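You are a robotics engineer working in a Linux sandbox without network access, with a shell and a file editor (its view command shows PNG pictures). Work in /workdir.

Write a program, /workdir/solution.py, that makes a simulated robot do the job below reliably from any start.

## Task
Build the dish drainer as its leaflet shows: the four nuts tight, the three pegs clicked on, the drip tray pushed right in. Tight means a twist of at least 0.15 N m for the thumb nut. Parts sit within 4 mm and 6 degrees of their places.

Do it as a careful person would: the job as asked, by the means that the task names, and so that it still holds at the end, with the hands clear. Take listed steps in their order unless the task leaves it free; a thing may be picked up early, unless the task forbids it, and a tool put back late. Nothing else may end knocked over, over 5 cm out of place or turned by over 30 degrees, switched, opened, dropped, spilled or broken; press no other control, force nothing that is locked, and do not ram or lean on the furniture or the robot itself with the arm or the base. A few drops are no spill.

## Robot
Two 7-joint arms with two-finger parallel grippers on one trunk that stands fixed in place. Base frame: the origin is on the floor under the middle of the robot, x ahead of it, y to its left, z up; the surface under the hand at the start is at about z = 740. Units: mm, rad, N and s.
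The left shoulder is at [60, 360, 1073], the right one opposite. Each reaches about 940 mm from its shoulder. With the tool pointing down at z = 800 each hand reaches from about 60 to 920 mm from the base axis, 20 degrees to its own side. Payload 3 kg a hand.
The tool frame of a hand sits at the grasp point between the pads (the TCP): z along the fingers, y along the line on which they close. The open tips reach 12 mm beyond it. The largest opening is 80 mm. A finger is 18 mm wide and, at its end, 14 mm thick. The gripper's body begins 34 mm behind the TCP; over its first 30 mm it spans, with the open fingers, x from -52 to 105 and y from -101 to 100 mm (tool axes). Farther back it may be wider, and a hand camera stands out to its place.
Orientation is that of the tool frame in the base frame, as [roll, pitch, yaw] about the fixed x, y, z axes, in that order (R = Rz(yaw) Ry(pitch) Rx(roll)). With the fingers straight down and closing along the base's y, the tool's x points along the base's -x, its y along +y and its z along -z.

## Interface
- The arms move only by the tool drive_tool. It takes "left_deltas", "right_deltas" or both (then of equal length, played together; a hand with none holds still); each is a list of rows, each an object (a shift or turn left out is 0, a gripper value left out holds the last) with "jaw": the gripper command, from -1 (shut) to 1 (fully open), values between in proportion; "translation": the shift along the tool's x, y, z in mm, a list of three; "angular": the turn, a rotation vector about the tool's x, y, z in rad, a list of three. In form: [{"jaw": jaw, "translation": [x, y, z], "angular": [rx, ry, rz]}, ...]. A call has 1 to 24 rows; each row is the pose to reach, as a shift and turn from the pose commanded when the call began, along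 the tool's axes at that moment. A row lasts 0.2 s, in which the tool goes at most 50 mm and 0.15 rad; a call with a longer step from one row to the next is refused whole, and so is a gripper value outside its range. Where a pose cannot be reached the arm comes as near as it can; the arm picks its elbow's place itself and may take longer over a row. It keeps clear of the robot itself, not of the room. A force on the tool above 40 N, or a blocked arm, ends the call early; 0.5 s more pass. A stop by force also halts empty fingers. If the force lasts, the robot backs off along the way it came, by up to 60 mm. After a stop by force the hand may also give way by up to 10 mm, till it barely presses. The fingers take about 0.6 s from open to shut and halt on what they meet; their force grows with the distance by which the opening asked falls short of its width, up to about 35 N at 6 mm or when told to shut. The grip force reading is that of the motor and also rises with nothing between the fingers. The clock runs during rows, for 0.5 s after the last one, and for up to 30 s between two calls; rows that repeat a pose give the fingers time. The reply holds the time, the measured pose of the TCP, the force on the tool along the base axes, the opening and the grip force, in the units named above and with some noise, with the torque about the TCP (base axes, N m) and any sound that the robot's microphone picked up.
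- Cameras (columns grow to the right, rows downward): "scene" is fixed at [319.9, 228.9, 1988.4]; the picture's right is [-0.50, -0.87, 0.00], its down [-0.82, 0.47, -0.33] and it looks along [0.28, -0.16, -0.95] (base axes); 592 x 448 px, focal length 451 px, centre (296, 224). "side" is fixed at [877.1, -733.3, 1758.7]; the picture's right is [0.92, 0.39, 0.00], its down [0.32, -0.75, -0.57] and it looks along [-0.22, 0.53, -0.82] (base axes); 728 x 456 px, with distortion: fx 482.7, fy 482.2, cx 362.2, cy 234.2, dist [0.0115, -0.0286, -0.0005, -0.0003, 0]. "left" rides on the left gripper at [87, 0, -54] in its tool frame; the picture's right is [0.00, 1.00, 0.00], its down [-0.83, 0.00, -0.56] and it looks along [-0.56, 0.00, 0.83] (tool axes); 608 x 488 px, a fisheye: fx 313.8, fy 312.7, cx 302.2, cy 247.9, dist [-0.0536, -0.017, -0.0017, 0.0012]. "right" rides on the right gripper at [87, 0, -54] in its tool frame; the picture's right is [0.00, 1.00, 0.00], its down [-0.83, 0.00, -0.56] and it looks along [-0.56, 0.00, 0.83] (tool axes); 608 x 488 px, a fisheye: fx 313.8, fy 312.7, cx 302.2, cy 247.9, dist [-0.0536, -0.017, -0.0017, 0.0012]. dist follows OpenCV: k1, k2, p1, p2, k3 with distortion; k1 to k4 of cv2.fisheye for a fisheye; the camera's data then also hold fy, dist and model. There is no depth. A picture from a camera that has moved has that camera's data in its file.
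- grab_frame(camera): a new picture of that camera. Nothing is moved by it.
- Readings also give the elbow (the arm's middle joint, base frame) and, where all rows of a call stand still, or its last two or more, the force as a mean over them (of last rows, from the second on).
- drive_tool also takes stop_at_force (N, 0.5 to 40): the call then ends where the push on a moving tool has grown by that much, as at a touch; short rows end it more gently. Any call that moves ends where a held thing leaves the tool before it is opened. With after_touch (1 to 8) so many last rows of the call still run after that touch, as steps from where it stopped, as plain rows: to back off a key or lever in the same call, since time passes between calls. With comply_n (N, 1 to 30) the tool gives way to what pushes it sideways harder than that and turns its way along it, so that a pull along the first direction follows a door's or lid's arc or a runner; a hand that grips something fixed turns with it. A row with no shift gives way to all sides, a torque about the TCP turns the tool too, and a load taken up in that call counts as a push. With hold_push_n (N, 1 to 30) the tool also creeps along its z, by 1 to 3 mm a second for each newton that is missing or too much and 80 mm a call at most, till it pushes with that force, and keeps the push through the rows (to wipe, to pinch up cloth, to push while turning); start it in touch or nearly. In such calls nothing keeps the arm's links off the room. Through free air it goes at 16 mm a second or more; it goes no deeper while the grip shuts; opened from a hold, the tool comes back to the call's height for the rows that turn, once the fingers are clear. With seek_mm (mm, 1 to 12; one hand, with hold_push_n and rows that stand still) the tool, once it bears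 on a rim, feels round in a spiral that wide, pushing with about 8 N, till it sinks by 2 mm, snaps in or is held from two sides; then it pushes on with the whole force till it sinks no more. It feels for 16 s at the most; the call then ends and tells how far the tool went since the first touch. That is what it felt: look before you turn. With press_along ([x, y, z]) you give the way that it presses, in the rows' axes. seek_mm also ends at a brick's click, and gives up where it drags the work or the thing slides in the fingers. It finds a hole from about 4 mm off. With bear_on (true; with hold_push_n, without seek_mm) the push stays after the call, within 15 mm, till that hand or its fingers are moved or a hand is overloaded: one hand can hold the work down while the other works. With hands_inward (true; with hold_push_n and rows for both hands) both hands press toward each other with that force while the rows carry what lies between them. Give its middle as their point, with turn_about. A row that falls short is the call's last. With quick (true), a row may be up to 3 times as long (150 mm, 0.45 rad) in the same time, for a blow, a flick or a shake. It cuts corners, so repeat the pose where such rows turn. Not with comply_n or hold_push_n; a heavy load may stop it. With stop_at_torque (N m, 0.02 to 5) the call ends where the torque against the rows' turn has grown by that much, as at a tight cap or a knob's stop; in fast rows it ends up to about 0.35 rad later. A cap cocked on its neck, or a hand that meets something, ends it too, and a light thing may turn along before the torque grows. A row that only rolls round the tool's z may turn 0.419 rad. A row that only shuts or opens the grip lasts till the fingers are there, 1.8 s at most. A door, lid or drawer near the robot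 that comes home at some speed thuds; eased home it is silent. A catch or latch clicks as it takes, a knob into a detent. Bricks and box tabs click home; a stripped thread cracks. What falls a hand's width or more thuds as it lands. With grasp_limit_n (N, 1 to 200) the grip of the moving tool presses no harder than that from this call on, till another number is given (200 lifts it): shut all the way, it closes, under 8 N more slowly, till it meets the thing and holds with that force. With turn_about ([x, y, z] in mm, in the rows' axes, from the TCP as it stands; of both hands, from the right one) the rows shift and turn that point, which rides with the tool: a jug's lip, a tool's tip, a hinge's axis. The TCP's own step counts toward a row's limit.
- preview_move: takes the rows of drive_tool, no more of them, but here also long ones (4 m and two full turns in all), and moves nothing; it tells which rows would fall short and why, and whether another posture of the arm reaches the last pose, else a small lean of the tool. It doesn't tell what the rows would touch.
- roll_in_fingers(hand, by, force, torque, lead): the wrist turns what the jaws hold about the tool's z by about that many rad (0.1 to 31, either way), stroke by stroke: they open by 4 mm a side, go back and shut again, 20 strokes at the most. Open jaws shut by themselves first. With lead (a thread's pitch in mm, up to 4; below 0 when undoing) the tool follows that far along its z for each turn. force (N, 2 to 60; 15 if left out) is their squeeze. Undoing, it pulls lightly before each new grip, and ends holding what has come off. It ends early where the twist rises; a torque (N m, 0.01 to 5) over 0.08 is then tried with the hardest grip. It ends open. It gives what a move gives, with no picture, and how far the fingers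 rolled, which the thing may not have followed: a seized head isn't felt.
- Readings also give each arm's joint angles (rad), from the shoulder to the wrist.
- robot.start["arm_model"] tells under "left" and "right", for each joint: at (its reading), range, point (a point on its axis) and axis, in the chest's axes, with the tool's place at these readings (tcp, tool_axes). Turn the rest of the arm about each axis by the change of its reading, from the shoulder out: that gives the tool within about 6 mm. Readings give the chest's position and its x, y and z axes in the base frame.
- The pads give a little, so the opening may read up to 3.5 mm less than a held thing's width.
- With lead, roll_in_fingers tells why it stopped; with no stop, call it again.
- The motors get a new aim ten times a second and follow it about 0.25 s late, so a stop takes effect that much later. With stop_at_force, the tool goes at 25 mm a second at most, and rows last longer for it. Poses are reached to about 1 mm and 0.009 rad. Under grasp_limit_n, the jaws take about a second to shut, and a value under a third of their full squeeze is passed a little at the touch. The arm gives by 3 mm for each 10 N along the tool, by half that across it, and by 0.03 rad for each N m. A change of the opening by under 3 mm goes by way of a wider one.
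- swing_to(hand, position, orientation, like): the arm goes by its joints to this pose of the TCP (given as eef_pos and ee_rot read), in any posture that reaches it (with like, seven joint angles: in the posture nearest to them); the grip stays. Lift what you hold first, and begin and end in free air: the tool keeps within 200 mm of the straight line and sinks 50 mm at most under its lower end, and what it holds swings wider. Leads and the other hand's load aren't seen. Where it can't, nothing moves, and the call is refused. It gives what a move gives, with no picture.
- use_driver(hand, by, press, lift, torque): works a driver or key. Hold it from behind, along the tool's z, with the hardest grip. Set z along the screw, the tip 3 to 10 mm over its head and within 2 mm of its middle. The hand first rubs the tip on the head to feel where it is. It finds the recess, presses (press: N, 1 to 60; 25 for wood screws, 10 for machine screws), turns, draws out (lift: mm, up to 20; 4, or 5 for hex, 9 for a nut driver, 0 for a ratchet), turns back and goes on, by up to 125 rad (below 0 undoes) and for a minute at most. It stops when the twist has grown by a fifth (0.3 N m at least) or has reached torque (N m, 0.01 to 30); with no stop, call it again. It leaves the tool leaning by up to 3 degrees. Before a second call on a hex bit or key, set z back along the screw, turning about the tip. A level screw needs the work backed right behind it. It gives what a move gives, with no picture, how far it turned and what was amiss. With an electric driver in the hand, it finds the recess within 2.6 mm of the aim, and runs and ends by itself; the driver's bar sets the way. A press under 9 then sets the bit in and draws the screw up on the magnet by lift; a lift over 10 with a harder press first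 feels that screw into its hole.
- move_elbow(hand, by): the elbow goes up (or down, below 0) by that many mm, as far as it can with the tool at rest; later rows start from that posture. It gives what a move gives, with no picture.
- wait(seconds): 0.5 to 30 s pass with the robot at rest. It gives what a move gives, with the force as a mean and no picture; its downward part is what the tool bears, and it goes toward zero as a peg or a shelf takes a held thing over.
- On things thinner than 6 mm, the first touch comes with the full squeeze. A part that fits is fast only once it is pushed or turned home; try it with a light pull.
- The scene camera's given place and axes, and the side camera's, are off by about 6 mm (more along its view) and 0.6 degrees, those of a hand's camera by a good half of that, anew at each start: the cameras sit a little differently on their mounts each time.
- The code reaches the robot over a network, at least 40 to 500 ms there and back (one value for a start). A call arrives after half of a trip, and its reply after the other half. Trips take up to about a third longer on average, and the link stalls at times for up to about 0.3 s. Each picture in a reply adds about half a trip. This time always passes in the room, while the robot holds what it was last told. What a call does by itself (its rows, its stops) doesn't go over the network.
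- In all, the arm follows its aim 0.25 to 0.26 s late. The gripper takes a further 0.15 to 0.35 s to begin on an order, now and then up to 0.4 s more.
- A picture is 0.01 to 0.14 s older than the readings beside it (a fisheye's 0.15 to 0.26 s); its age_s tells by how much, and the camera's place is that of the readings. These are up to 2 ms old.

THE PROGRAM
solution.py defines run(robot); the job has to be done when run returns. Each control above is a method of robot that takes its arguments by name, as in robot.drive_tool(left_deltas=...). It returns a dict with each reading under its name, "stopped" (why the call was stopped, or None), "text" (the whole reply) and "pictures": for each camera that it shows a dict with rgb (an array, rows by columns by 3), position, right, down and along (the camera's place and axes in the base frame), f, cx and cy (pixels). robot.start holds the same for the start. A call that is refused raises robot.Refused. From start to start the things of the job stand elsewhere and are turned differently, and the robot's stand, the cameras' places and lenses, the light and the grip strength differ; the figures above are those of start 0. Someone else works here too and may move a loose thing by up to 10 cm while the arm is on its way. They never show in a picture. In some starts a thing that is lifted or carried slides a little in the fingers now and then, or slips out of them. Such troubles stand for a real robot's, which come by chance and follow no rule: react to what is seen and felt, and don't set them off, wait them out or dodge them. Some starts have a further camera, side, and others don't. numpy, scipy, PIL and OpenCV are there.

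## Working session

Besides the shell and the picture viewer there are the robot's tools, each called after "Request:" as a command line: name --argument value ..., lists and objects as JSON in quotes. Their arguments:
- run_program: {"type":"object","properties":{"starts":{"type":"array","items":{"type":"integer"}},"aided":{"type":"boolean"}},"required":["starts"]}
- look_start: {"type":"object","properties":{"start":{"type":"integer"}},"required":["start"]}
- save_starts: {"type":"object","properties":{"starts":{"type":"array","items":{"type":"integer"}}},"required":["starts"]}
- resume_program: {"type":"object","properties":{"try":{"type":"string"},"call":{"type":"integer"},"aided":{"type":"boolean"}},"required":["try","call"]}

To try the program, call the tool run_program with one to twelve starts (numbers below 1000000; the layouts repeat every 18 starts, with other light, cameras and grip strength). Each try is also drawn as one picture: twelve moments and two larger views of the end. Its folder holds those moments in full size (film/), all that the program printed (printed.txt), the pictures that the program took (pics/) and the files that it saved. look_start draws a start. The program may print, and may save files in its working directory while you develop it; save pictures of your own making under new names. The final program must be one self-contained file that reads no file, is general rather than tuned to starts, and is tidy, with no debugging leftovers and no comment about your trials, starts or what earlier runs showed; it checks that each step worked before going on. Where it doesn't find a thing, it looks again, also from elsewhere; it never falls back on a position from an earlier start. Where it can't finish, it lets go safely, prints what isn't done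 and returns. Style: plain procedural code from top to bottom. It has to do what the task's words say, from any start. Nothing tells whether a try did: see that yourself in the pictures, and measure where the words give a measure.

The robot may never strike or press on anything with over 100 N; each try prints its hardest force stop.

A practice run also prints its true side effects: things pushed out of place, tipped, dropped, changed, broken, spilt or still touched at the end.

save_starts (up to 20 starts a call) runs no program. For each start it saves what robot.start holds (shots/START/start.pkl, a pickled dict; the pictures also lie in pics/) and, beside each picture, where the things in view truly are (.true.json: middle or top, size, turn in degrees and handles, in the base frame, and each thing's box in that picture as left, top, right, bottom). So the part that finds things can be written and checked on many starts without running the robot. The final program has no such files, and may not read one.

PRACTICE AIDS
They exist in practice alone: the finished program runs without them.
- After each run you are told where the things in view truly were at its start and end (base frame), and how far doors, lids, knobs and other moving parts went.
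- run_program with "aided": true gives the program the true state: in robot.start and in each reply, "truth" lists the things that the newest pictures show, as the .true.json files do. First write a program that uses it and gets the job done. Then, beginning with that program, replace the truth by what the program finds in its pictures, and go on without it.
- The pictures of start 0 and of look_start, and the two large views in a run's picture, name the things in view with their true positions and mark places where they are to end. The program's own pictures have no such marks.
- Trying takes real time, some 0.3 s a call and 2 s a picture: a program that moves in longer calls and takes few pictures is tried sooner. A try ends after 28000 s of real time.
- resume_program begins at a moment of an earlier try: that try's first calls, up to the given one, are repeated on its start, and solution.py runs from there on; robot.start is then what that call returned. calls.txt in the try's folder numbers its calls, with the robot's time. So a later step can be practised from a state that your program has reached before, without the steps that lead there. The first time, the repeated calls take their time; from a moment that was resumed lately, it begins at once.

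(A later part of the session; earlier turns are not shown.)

```bash
cd /workdir && cat src/a_head.py src/b_shapes.py src/c_arm.py src/z_dev.py
```

```text
"""Builds the dish drainer in the order of its leaflet: frame, tray, cup, posts, basket, nuts, pegs.

Poses are 4 x 4 matrices in the base frame (mm).  Every part is found by fitting its outline to
the pictures of the hand cameras, and is looked at again before it is gripped, in the fingers, and
in its place.
"""
import cv2
import numpy as np
from scipy.spatial import ConvexHull
from scipy.spatial.distance import cdist
from scipy.spatial.transform import Rotation

SIDE = {'right': -1, 'left': 1}
STRETCHED_ELBOW = 0.7  # rad; with less bend the arm is at the end of its reach
ARM_FOOT = 110.0  # kept free round the axis of an arm's foot
BOARD = 8.0  # the thickness of the boards on which the parts are laid out
CEILING = 1075.0  # over the table the tool stays below this, clear of anything that hangs there
PARKED = np.array([430.0, 420.0, 1330.0])  # where the idle hand waits: on its own side, over the other one's way
CELL = 3.0  # the table's maps have cells of this size
GRID = np.stack(np.meshgrid(np.arange(180, 1080, CELL), np.arange(-750, 750, CELL), indexing='ij'), -1)

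S = {}  # what is known in this run: readings, camera corrections, the poses of the things


class Trouble(Exception):
    """A step that could not be done."""


# ---------------------------------------------------------------- geometry

def unit(v):
    return np.asarray(v, float) / np.linalg.norm(v)


def shift(x=0.0, y=0.0, z=0.0):
    T = np.eye(4)
    T[:3, 3] = x, y, z
    return T


def turn(x=0.0, y=0.0, z=0.0):
    """The turn by this rotation vector, in degrees."""
    T = np.eye(4)
    T[:3, :3] = Rotation.from_rotvec([x, y, z], degrees=True).as_matrix()
    return T


def framed(origin, axes):
    T = shift(*origin)
    T[:3, :3] = np.transpose(axes)
    return T


def inv(T):
    return np.linalg.inv(T)


def apply(T, points):
    return np.asarray(points, float) @ T[:3, :3].T + T[:3, 3]


def spot(T):
    return T[:3, 3].copy()


def placed(T, point):
    """The orientation of T at another point."""
    T = T.copy()
    T[:3, 3] = point
    return T


def raised(T, height):
    return shift(z=height) @ T


def rotvec(T):
    return Rotation.from_matrix(T[:3, :3]).as_rotvec()


def heading(T):
    return np.degrees(np.arctan2(T[1, 0] - T[0, 1], T[0, 0] + T[1, 1]))


def lean(T):
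    return np.degrees(np.arccos(np.clip(T[2, 2], -1, 1)))


def wrap(angle, period=360):
    return (angle + period / 2) % period - period / 2


def apart(A, B):
    """How far two poses are from each other, in mm and degrees."""
    return np.linalg.norm(spot(A) - spot(B)), np.degrees(np.linalg.norm(rotvec(inv(A) @ B)))


def between(A, B, share):
    return placed(A @ turn(*np.degrees(rotvec(inv(A) @ B)) * share), spot(A) + (spot(B) - spot(A)) * share)


def pointing(yaw, pitch=0.0, roll=0.0):
    """A tool orientation: down, its camera behind it as seen along yaw, its tip pitched forward."""
    return turn(z=yaw) @ turn(y=-pitch) @ turn(x=roll) @ np.diag([-1.0, 1.0, -1.0, 1.0])


# ---------------------------------------------------------------- the parts, as lists of convex pieces
# The drainer's axes: x toward the cup holder, y from the front (tray handle, pegs) to the back.

def rod(a, b, radius, end_radius=None):
    a, b = np.array(a, float), np.array(b, float)
    sides = 8 if radius < 2.8 else 24
    w = unit(b - a)
    u = unit(np.cross(w, [0, 0, 1] if abs(w[2]) < 0.9 else [0, 1, 0]))
    angle = np.arange(sides)[:, None] * 2 * np.pi / sides
    ring = (np.cos(angle) * u + np.sin(angle) * np.cross(w, u)) * 2 / (1 + np.cos(np.pi / sides))
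    return np.vstack([a + radius * ring, b + (end_radius or radius) * ring])


def wire(points, radius):
    return [rod(a, b, radius) for a, b in zip(points, points[1:])]


def lathe(*profile):
    """The convex body through these (radius, height) pairs."""
    return np.vstack([rod((0, 0, z0), (0, 0, z1), r0, r1) for (r0, z0), (r1, z1) in zip(profile, profile[1:])])


def block(x0, x1, y0, y1, z0, z1):
    return np.array([[x, y, z] for x in (x0, x1) for y in (y0, y1) for z in (z0, z1)], float)


def rounded(half_x, half_y, z):
    return np.array([[sx * (half_x - 8 + 8 * np.cos(a)), sy * (half_y - 8 + 8 * np.sin(a)), z]
                     for sx in (-1, 1) for sy in (-1, 1) for a in np.linspace(0, np.pi / 2, 5)])


def wire_basket(rim):
    pieces = []
    for s in (-1, 1):
        pieces += [rod((-130, s * 85, rim), (130, s * 85, rim), 2.5), rod((s * 140, -75, rim), (s * 140, 75, rim), 2.5)]
        pieces += wire([(-140, s * 40, rim), (-118, s * 40, rim - 28), (118, s * 40, rim - 28), (140, s * 40, rim)], 1.2)
    for x in np.linspace(-118, 118, 15):
        pieces += wire([(x, -85, rim), (x, -81.2, rim - 28), (x, -76, rim - 31), (x, 76, rim - 31),
                        (x, 81.2, rim - 28), (x, 85, rim)], 1.2)
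    return pieces


def frame_pieces():
    pieces = [rod((x, y, 0), (x, y, LEG_TOP), 12) for x, y in CORNERS] + wire_basket(FRAME_RIM)
    pieces += wire([(140, -47, FRAME_RIM), (206.5, -47, FRAME_RIM), (206.5, 47, FRAME_RIM), (140, 47, FRAME_RIM)], 2.25)
    for s in (-1, 1):
        pieces += wire([(140, s * 25, FRAME_RIM), (140, s * 25, 14.5), (206.5, s * 25, 14.5), (206.5, s * 25, FRAME_RIM)], 1.8)
        pieces.append(block(s * 122.5, s * 127, -75, 75, 4, 15))
    return pieces + [block(-130, 130, 86.4, 90.8, 4, 15)]


def basket_pieces():
    pieces = [rod((x, y, BASKET_RIM - 3), (x, y, BASKET_RIM + 3), 11.6) for x, y in CORNERS] + wire_basket(BASKET_RIM)
    for x, y in PINS:
        pieces += [block(x - 7.5, x + 7.5, -112.8, -84, 30.1, TAB_TOP), rod((x, y, TAB_TOP), (x, y, PIN_TOP), 3)]
    return pieces


CORNERS = [(-140, 85), (140, 85), (-140, -85), (140, -85)]
PINS = [(-75, -105.3), (0, -105.3), (75, -105.3)]
LEG_TOP, FRAME_RIM, SOCKET_FLOOR = 72.0, 66.2, 30.0
BASKET_RIM, TAB_TOP, PIN_TOP = 32.4, 34.2, 52.0
SHOULDER, STUD_TOP = 150.0, 167.0
TRAY_HANDLE = (0, -116.8, 14)  # a point on its front face

SHAPES = {
    'frame': frame_pieces(),
    'basket': basket_pieces(),
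    'tray': [np.vstack([rounded(121, 85, 15.3), rounded(121, 85, 2.4), rounded(119, 83, 0)]),
             np.vstack([block(-25, 25, -116.8, -111.5, 0, 22), block(-24, 24, -115.8, -112.5, 0, 23.5)]), block(-25, 25, -112, -80, 0, 3)],
    'cup': [np.vstack([rounded(28.1, 42, 99.5), rounded(26, 40, 3.5)])],
    'post': [block(-6, 6, -6, 6, 0, SHOULDER), lathe((2.9, SHOULDER), (2.9, STUD_TOP - 1.5), (1.9, STUD_TOP))],
    'peg': [lathe((10.7, 0), (10.7, 20), (6.7, 30.3)), lathe((6.7, 30.3), (6, 57), (3.4, 61.7))],
    'nut': [lathe((12.8, 0), (12.8, 15.2), (10, 18.8))],
    'holder': [lathe((12, 0), (12, 30))],
    'narrow board': [block(-130, 130, -230, 230, 0, BOARD)],
    'wide board': [block(-175, 175, -230, 230, 0, BOARD)],
}
MIDDLE = {kind: np.array([0, 0, np.vstack(pieces)[:, 2].max() / 2]) for kind, pieces in SHAPES.items()}
NUMBER = {'frame': 1, 'basket': 1, 'tray': 1, 'cup': 1, 'post': 4, 'peg': 3, 'nut': 4}
SYMMETRY = {'frame': 1, 'basket': 1, 'tray': 1, 'cup': 2, 'post': 4, 'peg': 24, 'nut': 24}

# Where the parts belong: nuts and pegs in the basket's axes, the others in the frame's.
SEATS = {
    'tray': [shift()],
    'cup': [shift(173.3, 0, 16.5)],
    'post': [shift(x, y, SOCKET_FLOOR) for x, y in CORNERS],
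    'basket': [shift(z=SOCKET_FLOOR + SHOULDER - BASKET_RIM + 2.5)],
    'nut': [shift(x, y, BASKET_RIM + 3.5) for x, y in CORNERS],
    'peg': [shift(x, y, TAB_TOP + 1) for x, y in PINS],
}
# How far above its seat a part first meets what guides it, and how far it may stay there once it is guided.
ENTRY = {'frame': 40, 'tray': 5, 'cup': 52, 'post': 42, 'basket': 17, 'nut': 11, 'peg': 17}
GUIDED = {'cup': 20, 'post': 20, 'basket': 3, 'nut': 8.5, 'peg': 14}

# ---------------------------------------------------------------- what an arm can reach and what it would touch

IDLE_ARM = np.array([(-110, 40, -102, 102, -12, 300), (-500, 0, -130, 50, 0, 300)], float)  # boxes about the parked hand


def forward(hand, q):
    """The tool poses for these rows of joint angles, with a point and the axis of each joint."""
    arm, start = S['robot'].start['arm_model'][hand], S['robot'].start
    point, axis = np.array(arm['point']), np.array(arm['axis'])
    twist = np.zeros((7, 4, 4))
    twist[:, :3, :3], twist[:, :3, 3] = np.cross(np.eye(3), axis[:, None]), np.cross(point, axis)
    angle = (q - arm['at']).T[:, :, None, None]
    links = np.eye(4) + np.sin(angle) * twist[:, None] + (1 - np.cos(angle)) * (twist @ twist)[:, None]
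    T = framed(start['chest position'], start['chest axes'])
    for k in range(7):
        T = links[k] = T @ links[k]
    points = np.einsum('knij,kj->nki', links[..., :3, :3], point) + links[..., :3, 3].transpose(1, 0, 2)
    return T @ framed(arm['tcp'], arm['tool_axes']), points, np.einsum('knij,kj->nki', links[..., :3, :3], axis)


def postures(hand, goals):
    """The joint angles, elbow up, for these tool poses, and how much play (rad) the arm has left in each."""
    goals = np.asarray(goals)
    low, high = np.transpose(S['robot'].start['arm_model'][hand]['range'])
    low[3] = STRETCHED_ELBOW
    q = np.tile([0, 0.2, 0, 2.0, 0, 1.0, 0], (len(goals), 1))
    centre = (low[6] + high[6]) / 2
    for step in range(16):
        T, points, axes = forward(hand, q)
        error = np.hstack([(goals[:, :3, 3] - T[:, :3, 3]) / 300,
                           Rotation.from_matrix(goals[:, :3, :3] @ T[:, :3, :3].transpose(0, 2, 1)).as_rotvec()])
        if step == 0:
            out = goals[:, :3, 3] - points[:, 0]
            q[:, 0] = np.arctan2(out[:, 1], out[:, 0]) * axes[:, 0, 2]
            q[:, 6] = (error[:, 5] - q[:, 0] * axes[:, 0, 2]) * axes[:, 6, 2]
            continue
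        J = np.concatenate([np.cross(axes, T[:, None, :3, 3] - points) / 300, axes], 2)
        relief = (np.maximum(low + 0.5 - q, 0) - np.maximum(q - high + 0.5, 0)) * 0.6 * (6 < step < 13)
        rest = error[..., None] - J.transpose(0, 2, 1) @ relief[..., None]
        change = relief + (J @ np.linalg.solve(J.transpose(0, 2, 1) @ J + 0.001 * np.eye(6), rest))[..., 0]
        q += change / np.maximum(1, np.abs(change).max(1, keepdims=True) / 0.35)
        q[:, 6] = centre + wrap(q[:, 6] - centre, 2 * np.pi)
    swivel = np.abs(np.sin(q[:, 1]) * np.sin(q[:, 2]))
    play = np.minimum(np.minimum(q - low, high - q).min(1), 0.55 - swivel)
    return q, play - 30 * np.linalg.norm(error, axis=1)


def shoulder(hand):
    return forward(hand, np.zeros((1, 7)))[1][0, 0]


def cloud(kind):
    """Points all over a part, in its own axes."""
    if kind not in S['clouds']:
        points = []
        for piece in SHAPES[kind]:
            faces = piece[ConvexHull(piece).simplices]
            steps = np.linspace(0, 1, int(np.linalg.norm(np.ptp(piece, axis=0)) / 5) + 2)[:, None, None, None]
            points.append((faces + steps * (np.roll(faces, 1, axis=1) - faces)).reshape(-1, 3))
        points = np.vstack(points)
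        S['clouds'][kind] = points[np.unique(np.round(points / 5), axis=0, return_index=True)[1]]
    return S['clouds'][kind]


def points_of(things):
    return np.vstack([np.zeros((0, 3))] + [apply(thing['pose'], cloud(thing['kind'])) for thing in things])


def middle(thing):
    return apply(thing['pose'], MIDDLE[thing['kind']])


def on_map(name, points):
    """The values of one of the table's maps under these points."""
    cells = np.clip(np.round((points[..., :2] - GRID[0, 0]) / CELL).astype(int), 0, np.array(GRID.shape[:2]) - 1)
    return S[name][cells[..., 0], cells[..., 1]]


def ground(points, outside=0.01, inside=0.0):
    """The height of the table or a board under these points, rising evenly across a board's edge between these distances from it."""
    return S['table'] + np.interp(on_map('off_boards', points), [-inside, outside], [BOARD, 0])


def hand_boxes(width):
    """The fingers (the first four) and the body of a hand as (x0, x1, y0, y1, z0, z1) in the tool's axes."""
    y = width / 2
    return np.array([(-9, 9, y, y + 15, -7, 12), (-9, 9, -y - 15, -y, -7, 12),
                     (-11, 11, y + 5, y + 25, -34, -7), (-11, 11, -y - 25, -y - 5, -34, -7),
                     (-21, 21, -102, 102, -50, -34), (-32, 32, -102, 102, -100, -50), (-52, -20, -25, 25, -76, -40),
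                     (75, 110, -22, 22, -80, -44), (20, 100, -15, 15, -110, -65), (-50, 50, -50, 50, -265, -100)], float)


def gap_to_boxes(points, boxes):
    outside = np.maximum(np.maximum(boxes[:, None, ::2] - points, points - boxes[:, None, 1::2]), 0)
    return np.sqrt(np.einsum('bpk,bpk->bp', outside, outside).min(initial=1e6))


def trial(hand, poses, width, things, load=None):
    """For each tool pose: the play left to the arm, the least gap that the arm and its load keep to
    these things, the table, its own foot and the idle hand, and how far the hand sticks out of the room known to be free."""
    q, play = postures(hand, poses)
    joints = forward(hand, q)[1]
    points, boxes, feet = points_of(things), hand_boxes(width), [shoulder(side)[:2] for side in SIDE]
    body = np.vstack([block(*box) for box in boxes[4:]])
    tips = np.vstack([block(*box) for box in boxes[:2]])
    gap, out = np.zeros(len(q)), np.zeros(len(q))
    for k in np.flatnonzero(play > -0.2):
        T = poses[k]
        own, corners, ends = apply(inv(T), points), apply(T, body), apply(T, tips)
        forearm = joints[k, 5] + np.outer([0, 0.25, 0.5], joints[k, 3] - joints[k, 5])
        gaps = [gap_to_boxes(own[(np.abs(own - [20, 0, -120]) < [140, 140, 180]).all(1)], boxes),
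                cdist(forearm, points).min(initial=1e3) - 70, forearm[:, 2].min() - 70 - S['table'],
                (corners[:, 2] - ground(corners, 40)).min(), 5 * (ends[:, 2] - ground(ends, 5, 6)).min(),
                cdist(corners[:, :2], feet).min() - ARM_FOOT,
                gap_to_boxes(np.array([joints[k, 5], apply(T, [0, 0, -205])]) * [1, -SIDE[hand], 1] - PARKED, IDLE_ARM) - 115]
        if load:
            bounds = np.stack([cloud(load['kind']).min(0), cloud(load['kind']).max(0)], 1).ravel()
            gaps.append(gap_to_boxes(apply(load['grip'], own), bounds[None]))
            corners = np.vstack([corners, apply(T @ inv(load['grip']), block(*bounds))])
        gap[k], out[k] = min(gaps), on_map('off_room', corners).max()
    return play, gap, out


def effort(hand, poses, width, things, load=None):
    """For each tool pose, how awkward it is to work there: 0 if easy, infinite if it can't be done."""
    play, gap, out = trial(hand, poses, width, things, load)
    beyond = np.maximum(-SIDE[hand] * np.asarray(poses)[:, 1, 3] - 100, 0)
    cost = 6 * np.maximum(0.35 - play, 0) + 3 * np.maximum(1 - gap / 20, 0) ** 2 + out / 20 + beyond / 150
    return np.where((play > 0.05) & (gap > 2), cost, np.inf)

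import pickle, time, sys, traceback
np.set_printoptions(suppress=True, linewidth=200, precision=2)
L, R = 'left', 'right'
ORIGIN = {'drainer frame': (-28.5, 0, -36), 'drainer drip tray': (0, 16, -12), 'upper basket': (0, 8.5, -26.3), 'drainer cutlery cup': (0, 0, -50),
          'square post': (0, 0, -83.5), 'thumb nut': (0, 0, -9.4), 'glass peg': (0, 0, -31)}
KIND = {'drainer frame': 'frame', 'drainer drip tray': 'tray', 'upper basket': 'basket', 'drainer cutlery cup': 'cup', 'square post': 'post', 'thumb nut': 'nut', 'glass peg': 'peg'}
def truth(name, T=None):
    out = []
    for t in T or S['robot'].start['truth']:
        if name in t['name'] and t['name'] in ORIGIN:
            P = shift(*t['centre']) @ turn(z=t['yaw']) @ shift(*ORIGIN[t['name']]); P[2, 3] = t['foot_top_z'][0]; out.append(P)
    return out
def pp(T): return '%s y%.1f t%s' % (spot(T).round(1), heading(T), np.degrees(np.arcsin(np.clip(T[:2, 2], -1, 1))).round(1))
def now(): return '%6.1f #%d' % (S['reading']['time_s'], S.get('calls', 0))
import builtins
def log(*a):
    if 'fake' in sys.argv[0] or '/tmp/' in sys.argv[0]: return builtins.print(now(), '  ' * S.get('depth', 0), *a)
    with open('dev.log', 'a') as f: builtins.print(now(), '  ' * S.get('depth', 0), *a, file=f)
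def print(*a, **k):
    builtins.print(*a, **k)
    if 'file' not in k and 'reading' in S: log('PRINT', *a)
def true_near(thing):
    c = middle(thing); T = [t for t in S.get('truth', []) if KIND.get(t['name']) == thing['kind']]
    if not T: return ''
    t = min(T, key=lambda t: np.linalg.norm(t['centre'] - c)); o = -np.array(ORIGIN[t['name']])
    return 'ERR %s y%.0f tilt %s' % ((apply(thing['pose'], o) - t['centre']).round(1), wrap(heading(thing['pose']) - t['yaw'], 360 / SYMMETRY[thing['kind']]), t['tilt'])
def wrapped(name, before=None, after=None, nest=False):
    f = globals()[name]
    def g(*a, **k):
        if before: before(*a, **k)
        S['depth'] = S.get('depth', 0) + nest
        try: r = f(*a, **k)
        finally: S['depth'] = S.get('depth', 0) - nest
        if after: after(r, *a, **k)
        return r
    globals()[name] = g
def _called(r, name, **k):
    t = S['reading']['text']; h = S['hand']
    rd = S['reading']; rows = k.get(h + '_deltas', [])
    with open('calls.log', 'a') as f:
        print(now(), sys._getframe(2).f_code.co_name, '<'.join(fr.name for fr in traceback.extract_stack()[-4:-12:-1] if fr.name not in ('g', 'follow', 'drive', 'persist', 'build', 'run')), name, h[0], len(rows), rows and np.round(rows[-1].get('translation', 0), 1), {a: b for a, b in k.items() if 'deltas' not in a},
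              'STOP ' + r[:90] if r else '', spot(tool(h)), 'F', force(h), 'M', rd[h + '_moment'], 'w', opening(h), 'q', np.round(rd[h + '_joint angles'], 2), 'e', np.round(rd[h + '_elbow']), file=f)
    extra = [l for l in t.split('\n') if l and not l.startswith(('stops so far', 'stopped', 'left_', 'right_', 'chest', 'time', 'truth', 'the right tool went', 'the left tool went', 'left joints', 'right joints'))]
    if (r and not any(w in r for w in ('force on the tool changed', 'torque grew'))) or extra: log('!', name, (r or '')[:230], extra, spot(tool(h)), force(h))
def _count(*a, **k): S['calls'] = S.get('calls', 0) + 1
wrapped('call', _count, _called)
def picture(hand):
    _count(); r = S['robot'].grab_frame(camera=hand); S['truth'] = r.get('truth', [])
    pic = prepared(hand, r['pictures'][hand], opening(hand))
    with open('shot_%04d.pkl' % S['calls'], 'wb') as f:
        pickle.dump({'pic': {k: v for k, v in r['pictures'][hand].items() if k != 'rgb'}, 'png': cv2.imencode('.png', pic['rgb'])[1], 'hand': hand, 'truth': S['truth'],
                     'read': {k: v for k, v in S['reading'].items() if k not in ('pictures', 'truth')},
                     'S': {k: S.get(k) for k in ('camera', 'mount', 'things', 'load', 'frame', 'table', 'calibrated', 'neutral', 'hand')}}, f)
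    return pic
def checkpoint(step, *a):
    log('==', step.__name__, *a); S['step'] = step.__name__, a, len(mounted('peg'))
    with open('state_%04d.pkl' % S.get('calls', 0), 'wb') as f:
        pickle.dump({k: v for k, v in S.items() if k not in ('robot', 'reading', 'clouds', 'truth')}, f)
wrapped('persist', checkpoint)
wrapped('calibrate', None, lambda r, pics: log('calibrated', pp(S['frame']['pose']), {h: (m * [1, 1, 1, 1e3, 1e3, 1e3]).round(1) for h, m in S['mount'].items()}))
wrapped('search', None, lambda r, kind, *a: log('found', kind, [pp(t['pose']) for t in r]))
wrapped('choose_site', None, lambda r: log('site', pp(r[0]), [t['kind'] for t in r[1]]))
wrapped('locate', None, lambda r, t: log('located', t['kind'], pp(t['pose']), '%.2f' % agreement(r, t['kind'], t['pose']), true_near(t)))
wrapped('find_again', lambda t: log('FIND AGAIN', t['kind']))
wrapped('locate_drainer', lambda: log('LOCATE DRAINER'))
wrapped('set_aside', lambda t: log('set aside', t['kind']), nest=True)
wrapped('recover', lambda: log('RECOVER'), nest=True)
def _closed(r, t, way):
    G = way['style']['grip']; log('closed', way['hand'], t['kind'], 'cost %.1f' % way['cost'], 'pitch %.0f' % (180 - lean(G)), 'w', opening(way['hand']), 'path', way['path'])
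wrapped('close_on', None, _closed)
def _regard0(*a, **k): S['g0'] = S['load']['grip']
wrapped('regard', _regard0, lambda r, *a, **k: log('regard', spot(inv(S['load']['grip']) @ S['g0']).round(1), 'r%s' % np.degrees(rotvec(inv(S['load']['grip']) @ S['g0'])).round(1), '%.2f' % agreement(r, S['load']['kind'], S['load']['pose']), true_near(S['load'])))
def _follow0(pics): S['f0'] = S['frame']['pose']
wrapped('follow_drainer', _follow0, lambda r, pics: log('drainer', pp(inv(S['f0']) @ S['frame']['pose']) if r else 'NOT SEEN', len(pics)))
wrapped('lower', None, lambda r, goal, *a: log('lowered', pp(inv(goal) @ S['load']['pose']), force(S['hand']), bool(S['reading']['stopped'])))
wrapped('click_on', None, lambda r, goal: log('clicked', r, pp(inv(goal) @ S['load']['pose']), force(S['hand'])))
wrapped('push_tray', None, lambda r: log('pushed', r, S['hand'], pp(inv(S['frame']['pose']) @ mounted('tray')[0]['pose'])))
wrapped('seen_on_seat', None, lambda r, t: log('on seat', t['kind'], 'NOT SEEN' if r is None else pp(r), true_near(t)))
def _rolled(r, hand, angle, down=0, regrip=False, **k):
    j = S['reading'][hand + '_joint angles'][6]
    if not regrip: S['turned'] = S.get('turned', 0) + abs(j - S['j0'])
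    if r: log('roll stopped', '%.1f' % S['turned'], spot(tool(hand)), force(hand), S['reading'][hand + '_moment'])
wrapped('roll', lambda hand, *a, **k: S.update(j0=S['reading'][hand + '_joint angles'][6]), _rolled)
wrapped('make_tight', None, lambda r, hand: log('tight', r, 'turned %.1f' % S.pop('turned', 0), 'twist %.2f' % twist(hand), spot(tool(hand)), force(hand)))
```

Request:
run_program --starts '[18,20,22,23,25,27,46,34]' --aided true

```text
start 18: the program ran to its end; ended at 1744 s after 752 calls; force stops 1, the hardest at 40 N; side effects: none; picture: runs/027_start18/film.png
truly, at the start (base frame, mm): drainer frame middle [677.0, 50.0, 776.0], turned 3.0 degrees; drainer drip tray middle [568.0, 375.0, 760.0], turned -111.0 degrees; square post middle [839.0, -295.0, 831.0], turned -90.0 degrees; square post middle [839.0, -385.0, 831.0], turned -90.0 degrees; square post middle [919.0, -295.0, 831.0], turned -90.0 degrees; square post middle [919.0, -385.0, 831.0], turned -90.0 degrees; upper basket middle [859.0, 391.0, 774.0], turned -92.0 degrees; drainer cutlery cup middle [637.0, -522.0, 794.0], turned -84.0 degrees; thumb nut middle [612.0, -152.0, 749.0], turned 13.0 degrees; thumb nut middle [489.0, -345.0, 749.0], turned -39.0 degrees; thumb nut middle [559.0, -395.0, 757.0], turned -90.0 degrees; thumb nut middle [550.0, -566.0, 749.0], turned 132.0 degrees; glass peg middle [596.0, -247.0, 779.0], turned -118.0 degrees; glass peg middle [610.0, -368.0, 779.0], turned 28.0 degrees; glass peg middle [639.0, -430.0, 779.0], turned -90.0 degrees; parts board middle [740.0, 395.0, 744.0], turned -92.0 degrees
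truly, at the end (base frame, mm): drainer frame middle [701.0, -43.0, 776.0], turned -81.0 degrees; drainer drip tray middle [681.0, -17.0, 752.0], turned -81.0 degrees; square post middle [635.0, -167.0, 853.0], turned 8.0 degrees; square post middle [802.0, -140.0, 853.0], turned -81.0 degrees; square post middle [758.0, 137.0, 854.0], turned -82.0 degrees; square post middle [591.0, 109.0, 853.0], turned 7.0 degrees; upper basket middle [689.0, -16.0, 916.0], turned -81.0 degrees; drainer cutlery cup middle [723.0, -186.0, 807.0], turned 100.0 degrees; thumb nut middle [591.0, 109.0, 935.0], turned -104.0 degrees; thumb nut middle [635.0, -167.0, 935.0], turned -3.0 degrees; thumb nut middle [758.0, 137.0, 935.0], turned -45.0 degrees; thumb nut middle [801.0, -140.0, 935.0], turned 14.0 degrees; glass peg middle [581.0, 43.0, 956.0], turned 175.0 degrees; glass peg middle [605.0, -105.0, 956.0], turned 6.0 degrees; glass peg middle [593.0, -31.0, 956.0], turned -110.0 degrees

start 20: the program ran to its end; ended at 1979 s after 731 calls; force stops 0; side effects: none; picture: runs/027_start20/film.png
truly, at the start (base frame, mm): drainer frame middle [686.0, -27.0, 776.0], turned 18.0 degrees; drainer drip tray middle [613.0, 280.0, 760.0], turned 4.0 degrees; square post middle [839.0, -295.0, 831.0], turned -90.0 degrees; square post middle [839.0, -385.0, 831.0], turned -90.0 degrees; square post middle [919.0, -295.0, 831.0], turned -90.0 degrees; square post middle [919.0, -385.0, 831.0], turned -90.0 degrees; upper basket middle [858.0, 381.0, 774.0], turned -87.0 degrees; drainer cutlery cup middle [937.0, -462.0, 798.0], turned 73.0 degrees; thumb nut middle [607.0, -213.0, 749.0], turned -100.0 degrees; thumb nut middle [485.0, -351.0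, 749.0], turned -83.0 degrees; thumb nut middle [568.0, -376.0, 757.0], turned -104.0 degrees; thumb nut middle [528.0, -447.0, 757.0], turned 27.0 degrees; glass peg middle [688.0, -271.0, 779.0], turned -52.0 degrees; glass peg middle [658.0, -342.0, 779.0], turned -132.0 degrees; glass peg middle [688.0, -436.0, 779.0], turned 171.0 degrees; parts board middle [738.0, 375.0, 744.0], turned -87.0 degrees
truly, at the end (base frame, mm): drainer frame middle [671.0, -70.0, 776.0], turned -91.0 degrees; drainer drip tray middle [655.0, -42.0, 752.0], turned -91.0 degrees; square post middle [754.0, -183.0, 854.0], turned 177.0 degrees; square post middle [584.0, -180.0, 853.0], turned 87.0 degrees; square post middle [588.0, 101.0, 853.0], turned -91.0 degrees; square post middle [758.0, 97.0, 853.0], turned -2.0 degrees; upper basket middle [663.0, -42.0, 916.0], turned -91.0 degrees; drainer cutlery cup middle [669.0, -214.0, 807.0], turned 90.0 degrees; thumb nut middle [758.0, 96.0, 935.0], turned -150.0 degrees; thumb nut middle [588.0, 101.0, 935.0], turned 108.0 degrees; thumb nut middle [754.0, -183.0, 935.0], turned -48.0 degrees; thumb nut middle [584.0, -179.0, 935.0], turned 156.0 degrees; glass peg middle [567.0, 35.0, 956.0], turned -56.0 degrees; glass peg middle [565.0, -115.0, 956.0], turned -147.0 degrees; glass peg middle [566.0, -40.0, 956.0], turned 136.0 degrees

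start 22: the program ran to its end; ended at 1556 s after 668 calls; force stops 0; side effects: none; picture: runs/027_start22/film.png
truly, at the start (base frame, mm): drainer frame middle [600.0, -6.0, 776.0], turned -29.0 degrees; drainer drip tray middle [411.0, 355.0, 760.0], turned 79.0 degrees; square post middle [689.0, -295.0, 831.0], turned -90.0 degrees; square post middle [689.0, -385.0, 831.0], turned -90.0 degrees; square post middle [769.0, -295.0, 831.0], turned -90.0 degrees; square post middle [769.0, -385.0, 831.0], turned -90.0 degrees; upper basket middle [690.0, 375.0, 774.0], turned -92.0 degrees; drainer cutlery cup middle [889.0, -438.0, 790.0], turned 136.0 degrees; thumb nut middle [344.0, -201.0, 749.0], turned 85.0 degrees; thumb nut middle [353.0, -311.0, 755.0], turned 36.0 degrees; thumb nut middle [374.0, -539.0, 749.0], turned -11.0 degrees; thumb nut middle [428.0, -490.0, 757.0], turned -101.0 degrees; glass peg middle [545.0, -293.0, 779.0], turned 3.0 degrees; glass peg middle [489.0, -360.0, 779.0], turned -90.0 degrees; glass peg middle [460.0, -401.0, 779.0], turned 155.0 degrees; parts board middle [589.0, -365.0, 759.0], turned -90.0 degrees
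truly, at the end (base frame, mm): drainer frame middle [567.0, -42.0, 776.0], turned -91.0 degrees; drainer drip tray middle [552.0, -15.0, 752.0], turned -91.0 degrees; square post middle [650.0, -155.0, 853.0], turned -2.0 degrees; square post middle [480.0, -153.0, 854.0], turned -3.0 degrees; square post middle [485.0, 127.0, 853.0], turned -91.0 degrees; square post middle [655.0, 125.0, 854.0], turned -4.0 degrees; upper basket middle [559.0, -14.0, 916.0], turned -91.0 degrees; drainer cutlery cup middle [563.0, -188.0, 807.0], turned 88.0 degrees; thumb nut middle [655.0, 125.0, 935.0], turned 16.0 degrees; thumb nut middle [650.0, -155.0, 935.0], turned 151.0 degrees; thumb nut middle [480.0, -153.0, 935.0], turned 101.0 degrees; thumb nut middle [485.0, 126.0, 935.0], turned -145.0 degrees; glass peg middle [462.0, -12.0, 956.0], turned -58.0 degrees; glass peg middle [463.0, 62.0, 957.0], turned -121.0 degrees; glass peg middle [461.0, -88.0, 956.0], turned 94.0 degrees

start 23: the program ran to its end; ended at 1062 s after 360 calls; force stops 0; side effects: none; picture: runs/027_start23/film.png
truly, at the start (base frame, mm): drainer frame middle [730.0, -44.0, 776.0], turned 19.0 degrees; drainer drip tray middle [389.0, 384.0, 760.0], turned 68.0 degrees; square post middle [627.0, -309.0, 831.0], turned -91.0 degrees; square post middle [625.0, -399.0, 831.0], turned -91.0 degrees; square post middle [707.0, -311.0, 831.0], turned -91.0 degrees; square post middle [705.0, -401.0, 831.0], turned -91.0 degrees; upper basket middle [645.0, 355.0, 774.0], turned -93.0 degrees; drainer cutlery cup middle [846.0, -327.0, 790.0], turned 127.0 degrees; thumb nut middle [357.0, -127.0, 749.0], turned -100.0 degrees; thumb nut middle [304.0, -345.0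, 757.0], turned 88.0 degrees; thumb nut middle [287.0, -390.0, 754.0], turned 158.0 degrees; thumb nut middle [375.0, -468.0, 757.0], turned -47.0 degrees; glass peg middle [459.0, -323.0, 779.0], turned -74.0 degrees; glass peg middle [462.0, -385.0, 779.0], turned 104.0 degrees; glass peg middle [466.0, -461.0, 779.0], turned -171.0 degrees
truly, at the end (base frame, mm): drainer frame middle [569.0, -85.0, 776.0], turned -90.0 degrees; drainer drip tray middle [554.0, -57.0, 752.0], turned -90.0 degrees; square post middle [654.0, -197.0, 853.0], turned 0.0 degrees; square post middle [484.0, -197.0, 853.0], turned -90.0 degrees; square post middle [484.0, 83.0, 853.0], turned -90.0 degrees; square post middle [654.0, 84.0, 853.0], turned 0.0 degrees; upper basket middle [560.0, -57.0, 917.0], turned -90.0 degrees; drainer cutlery cup middle [569.0, -229.0, 807.0], turned 90.0 degrees; thumb nut middle [543.0, -426.0, 757.0], turned -175.0 degrees; thumb nut middle [304.0, -345.0, 757.0], turned 88.0 degrees; thumb nut middle [287.0, -390.0, 754.0], turned 158.0 degrees; thumb nut middle [375.0, -468.0, 757.0], turned -47.0 degrees; glass peg middle [459.0, -323.0, 779.0], turned -74.0 degrees; glass peg middle [462.0, -385.0, 779.0], turned 104.0 degrees; glass peg middle [466.0, -461.0, 779.0], turned -171.0 degrees; parts board middle [525.0, 362.0, 744.0], turned -93.0 degrees
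Setback: the post is no longer where it was seen.
Setback: the nut is no longer where it was seen.
Setback: the left hand did not get to its place.
Setback: the left hand did not get to its place.
Setback: the left hand did not get to its place.
Setback: the left hand did not get to its place.
Setback: the left hand did not get to its place.
Not done: peg, peg, peg, nut, nut, nut, nut
Setback: the left hand did not get to its place.

start 25: the program ran to its end; ended at 1584 s after 682 calls; force stops 0; side effects: none; picture: runs/027_start25/film.png
truly, at the start (base frame, mm): drainer frame middle [480.0, 21.0, 776.0], turned 172.0 degrees; drainer drip tray middle [398.0, 505.0, 760.0], turned -15.0 degrees; square post middle [639.0, -195.0, 831.0], turned -90.0 degrees; square post middle [639.0, -285.0, 831.0], turned -90.0 degrees; square post middle [719.0, -195.0, 831.0], turned -90.0 degrees; square post middle [719.0, -285.0, 831.0], turned -90.0 degrees; upper basket middle [662.0, 467.0, 774.0], turned -90.0 degrees; drainer cutlery cup middle [851.0, -31.0, 790.0], turned -1.0 degrees; thumb nut middle [299.0, -148.0, 754.0], turned 168.0 degrees; thumb nut middle [284.0, -253.0, 749.0], turned -36.0 degrees; thumb nut middle [289.0, -314.0, 749.0], turned -136.0 degrees; thumb nut middle [295.0, -427.0, 749.0], turned -7.0 degrees; glass peg middle [473.0, -202.0, 779.0], turned -88.0 degrees; glass peg middle [471.0, -260.0, 779.0], turned -94.0 degrees; glass peg middle [375.0, -354.0, 779.0], turned -117.0 degrees; parts board middle [539.0, -265.0, 759.0], turned -90.0 degrees
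truly, at the end (base frame, mm): drainer frame middle [572.0, 40.0, 776.0], turned -90.0 degrees; drainer drip tray middle [557.0, 70.0, 752.0], turned -90.0 degrees; square post middle [487.0, -71.0, 853.0], turned -2.0 degrees; square post middle [658.0, -71.0, 853.0], turned -2.0 degrees; square post middle [487.0, 209.0, 853.0], turned 178.0 degrees; square post middle [657.0, 209.0, 853.0], turned -92.0 degrees; upper basket middle [564.0, 69.0, 916.0], turned -90.0 degrees; drainer cutlery cup middle [574.0, -104.0, 807.0], turned -90.0 degrees; thumb nut middle [658.0, -72.0, 935.0], turned 124.0 degrees; thumb nut middle [657.0, 209.0, 935.0], turned 91.0 degrees; thumb nut middle [487.0, 209.0, 935.0], turned -107.0 degrees; thumb nut middle [487.0, -71.0, 935.0], turned 77.0 degrees; glass peg middle [467.0, 144.0, 956.0], turned -147.0 degrees; glass peg middle [467.0, 69.0, 956.0], turned -108.0 degrees; glass peg middle [467.0, -6.0, 956.0], turned -87.0 degrees

start 27: the program ran to its end; ended at 2296 s after 897 calls; force stops 1, the hardest at 42 N; side effects: none; picture: runs/027_start27/film.png
truly, at the start (base frame, mm): drainer frame middle [634.0, 22.0, 776.0], turned 179.0 degrees; drainer drip tray middle [356.0, 390.0, 760.0], turned -81.0 degrees; square post middle [643.0, -259.0, 831.0], turned -88.0 degrees; square post middle [646.0, -349.0, 831.0], turned -88.0 degrees; square post middle [723.0, -257.0, 831.0], turned -88.0 degrees; square post middle [726.0, -347.0, 831.0], turned -88.0 degrees; upper basket middle [655.0, 460.0, 774.0], turned -84.0 degrees; drainer cutlery cup middle [496.0, -204.0, 798.0], turned 27.0 degrees; thumb nut middle [312.0, -116.0, 749.0], turned -11.0 degrees; thumb nut middle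 [282.0, -205.0, 749.0], turned 88.0 degrees; thumb nut middle [307.0, -352.0, 754.0], turned 102.0 degrees; thumb nut middle [340.0, -421.0, 757.0], turned -54.0 degrees; glass peg middle [423.0, -133.0, 771.0], turned -80.0 degrees; glass peg middle [413.0, -325.0, 779.0], turned -175.0 degrees; glass peg middle [417.0, -403.0, 779.0], turned 25.0 degrees; parts board middle [545.0, -332.0, 759.0], turned -88.0 degrees
truly, at the end (base frame, mm): drainer frame middle [616.0, 15.0, 776.0], turned -99.0 degrees; drainer drip tray middle [605.0, 46.0, 752.0], turned -99.0 degrees; square post middle [514.0, -82.0, 853.0], turned -99.0 degrees; square post middle [682.0, -109.0, 853.0], turned -12.0 degrees; square post middle [558.0, 194.0, 853.0], turned -11.0 degrees; square post middle [726.0, 167.0, 853.0], turned -102.0 degrees; upper basket middle [613.0, 44.0, 916.0], turned -99.0 degrees; drainer cutlery cup middle [593.0, -129.0, 807.0], turned -100.0 degrees; thumb nut middle [726.0, 167.0, 935.0], turned 121.0 degrees; thumb nut middle [558.0, 194.0, 935.0], turned -77.0 degrees; thumb nut middle [514.0, -82.0, 941.0], turned -89.0 degrees; thumb nut middle [682.0, -109.0, 935.0], turned -68.0 degrees; glass peg middle [423.0, -133.0, 771.0], turned -80.0 degrees; glass peg middle [413.0, -325.0, 779.0], turned -175.0 degrees; glass peg middle [417.0, -403.0, 779.0], turned 25.0 degrees
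Setback: the nut has not stayed on its stud.
Setback: the nut is not seen well enough.
Setback: a nut is nowhere to be seen.
Setback: a nut is nowhere to be seen.
Setback: a nut is nowhere to be seen.
Setback: the left hand did not get to its place.
Setback: a nut is nowhere to be seen.
Not done: peg, peg, peg, nut

start 46: the program ran to its end; ended at 785 s after 269 calls; force stops 6, the hardest at 40 N; side effects: none; picture: runs/027_start46/film.png
truly, at the start (base frame, mm): drainer frame middle [736.0, 56.0, 776.0], turned 2.0 degrees; drainer drip tray middle [415.0, 489.0, 760.0], turned -88.0 degrees; square post middle [639.0, -195.0, 831.0], turned -90.0 degrees; square post middle [639.0, -285.0, 831.0], turned -90.0 degrees; square post middle [719.0, -195.0, 831.0], turned -90.0 degrees; square post middle [719.0, -285.0, 831.0], turned -90.0 degrees; upper basket middle [655.0, 499.0, 774.0], turned -88.0 degrees; drainer cutlery cup middle [517.0, -305.0, 798.0], turned 10.0 degrees; thumb nut middle [415.0, -83.0, 749.0], turned -102.0 degrees; thumb nut middle [294.0, -202.0, 753.0], turned -90.0 degrees; thumb nut middle [389.0, -253.0, 757.0], turned 106.0 degrees; thumb nut middle [332.0, -385.0, 757.0], turned -86.0 degrees; glass peg middle [447.0, -78.0, 750.0], turned -80.0 degrees; glass peg middle [456.0, -205.0, 779.0], turned -134.0 degrees; glass peg middle [422.0, -336.0, 779.0], turned -66.0 degrees; parts board middle [539.0, -265.0, 759.0], turned -90.0 degrees
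truly, at the end (base frame, mm): drainer frame middle [736.0, 56.0, 776.0], turned 2.0 degrees; drainer drip tray middle [415.0, 489.0, 760.0], turned -88.0 degrees; square post middle [639.0, -195.0, 831.0], turned -90.0 degrees; square post middle [639.0, -285.0, 831.0], turned -90.0 degrees; square post middle [719.0, -195.0, 831.0], turned -90.0 degrees; square post middle [719.0, -285.0, 831.0], turned -90.0 degrees; upper basket middle [655.0, 499.0, 774.0], turned -88.0 degrees; drainer cutlery cup middle [517.0, -305.0, 798.0], turned 10.0 degrees; thumb nut middle [415.0, -83.0, 749.0], turned -102.0 degrees; thumb nut middle [294.0, -202.0, 753.0], turned -90.0 degrees; thumb nut middle [389.0, -253.0, 757.0], turned 106.0 degrees; thumb nut middle [332.0, -385.0, 757.0], turned -86.0 degrees; glass peg middle [447.0, -78.0, 750.0], turned -80.0 degrees; glass peg middle [456.0, -205.0, 779.0], turned -134.0 degrees; glass peg middle [422.0, -336.0, 779.0], turned -66.0 degrees
Setback: the left hand did not get to its place.
Setback: the left hand did not get to its place.
Setback: the left hand did not get to its place.
Setback: the left hand did not get to its place.
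Setback: the left hand did not get to its place.
Setback: the left hand did not get to its place.
Not done: basket, tray, cup, post, post, post

start 34: the program ran to its end; ended at 580 s after 245 calls; force stops 0; side effects: none; picture: runs/027_start34/film.png
truly, at the start (base frame, mm): drainer frame middle [665.0, -70.0, 776.0], turned -170.0 degrees; drainer drip tray middle [432.0, 234.0, 760.0], turned -103.0 degrees; square post middle [689.0, -345.0, 831.0], turned -90.0 degrees; square post middle [689.0, -435.0, 831.0], turned -90.0 degrees; square post middle [769.0, -345.0, 831.0], turned -90.0 degrees; square post middle [769.0, -435.0, 831.0], turned -90.0 degrees; upper basket middle [711.0, 330.0, 774.0], turned -89.0 degrees; drainer cutlery cup middle [423.0, -633.0, 790.0], turned 79.0 degrees; thumb nut middle [367.0, -231.0, 749.0], turned 150.0 degrees; thumb nut middle [405.0, -345.0, 757.0], turned -175.0 degrees; thumb nut middle [409.0, -445.0, 757.0], turned -90.0 degrees; thumb nut middle [340.0, -473.0, 749.0], turned 8.0 degrees; glass peg middle [426.0, -182.0, 771.0], turned -159.0 degrees; glass peg middle [515.0, -328.0, 779.0], turned -36.0 degrees; glass peg middle [474.0, -450.0, 779.0], turned 96.0 degrees; parts board middle [589.0, -415.0, 759.0], turned -90.0 degrees
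truly, at the end (base frame, mm): drainer frame middle [655.0, -8.0, 776.0], turned -169.0 degrees; drainer drip tray middle [432.0, 234.0, 760.0], turned -103.0 degrees; square post middle [689.0, -345.0, 831.0], turned -90.0 degrees; square post middle [689.0, -435.0, 831.0], turned -90.0 degrees; square post middle [769.0, -345.0, 831.0], turned -90.0 degrees; square post middle [769.0, -435.0, 831.0], turned -90.0 degrees; upper basket middle [711.0, 330.0, 774.0], turned -89.0 degrees; drainer cutlery cup middle [423.0, -633.0, 790.0], turned 79.0 degrees; thumb nut middle [610.0, -468.0, 757.0], turned -46.0 degrees; thumb nut middle [405.0, -345.0, 757.0], turned -175.0 degrees; thumb nut middle [409.0, -445.0, 757.0], turned -90.0 degrees; thumb nut middle [340.0, -473.0, 749.0], turned 8.0 degrees; glass peg middle [561.0, -396.0, 779.0], turned -159.0 degrees; glass peg middle [515.0, -328.0, 779.0], turned -36.0 degrees; glass peg middle [474.0, -450.0, 779.0], turned 96.0 degrees
Setback: the frame slipped out of the fingers.
Setback: the frame slipped out of the fingers.
Setback: the frame slipped out of the fingers.
Setback: the frame slipped out of the fingers.
Setback: the frame slipped out of the fingers.
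Setback: the frame slipped out of the fingers.
Not done: basket, tray, cup, post, post, post, post, peg, peg, peg, nut, nut, nut, nut
```

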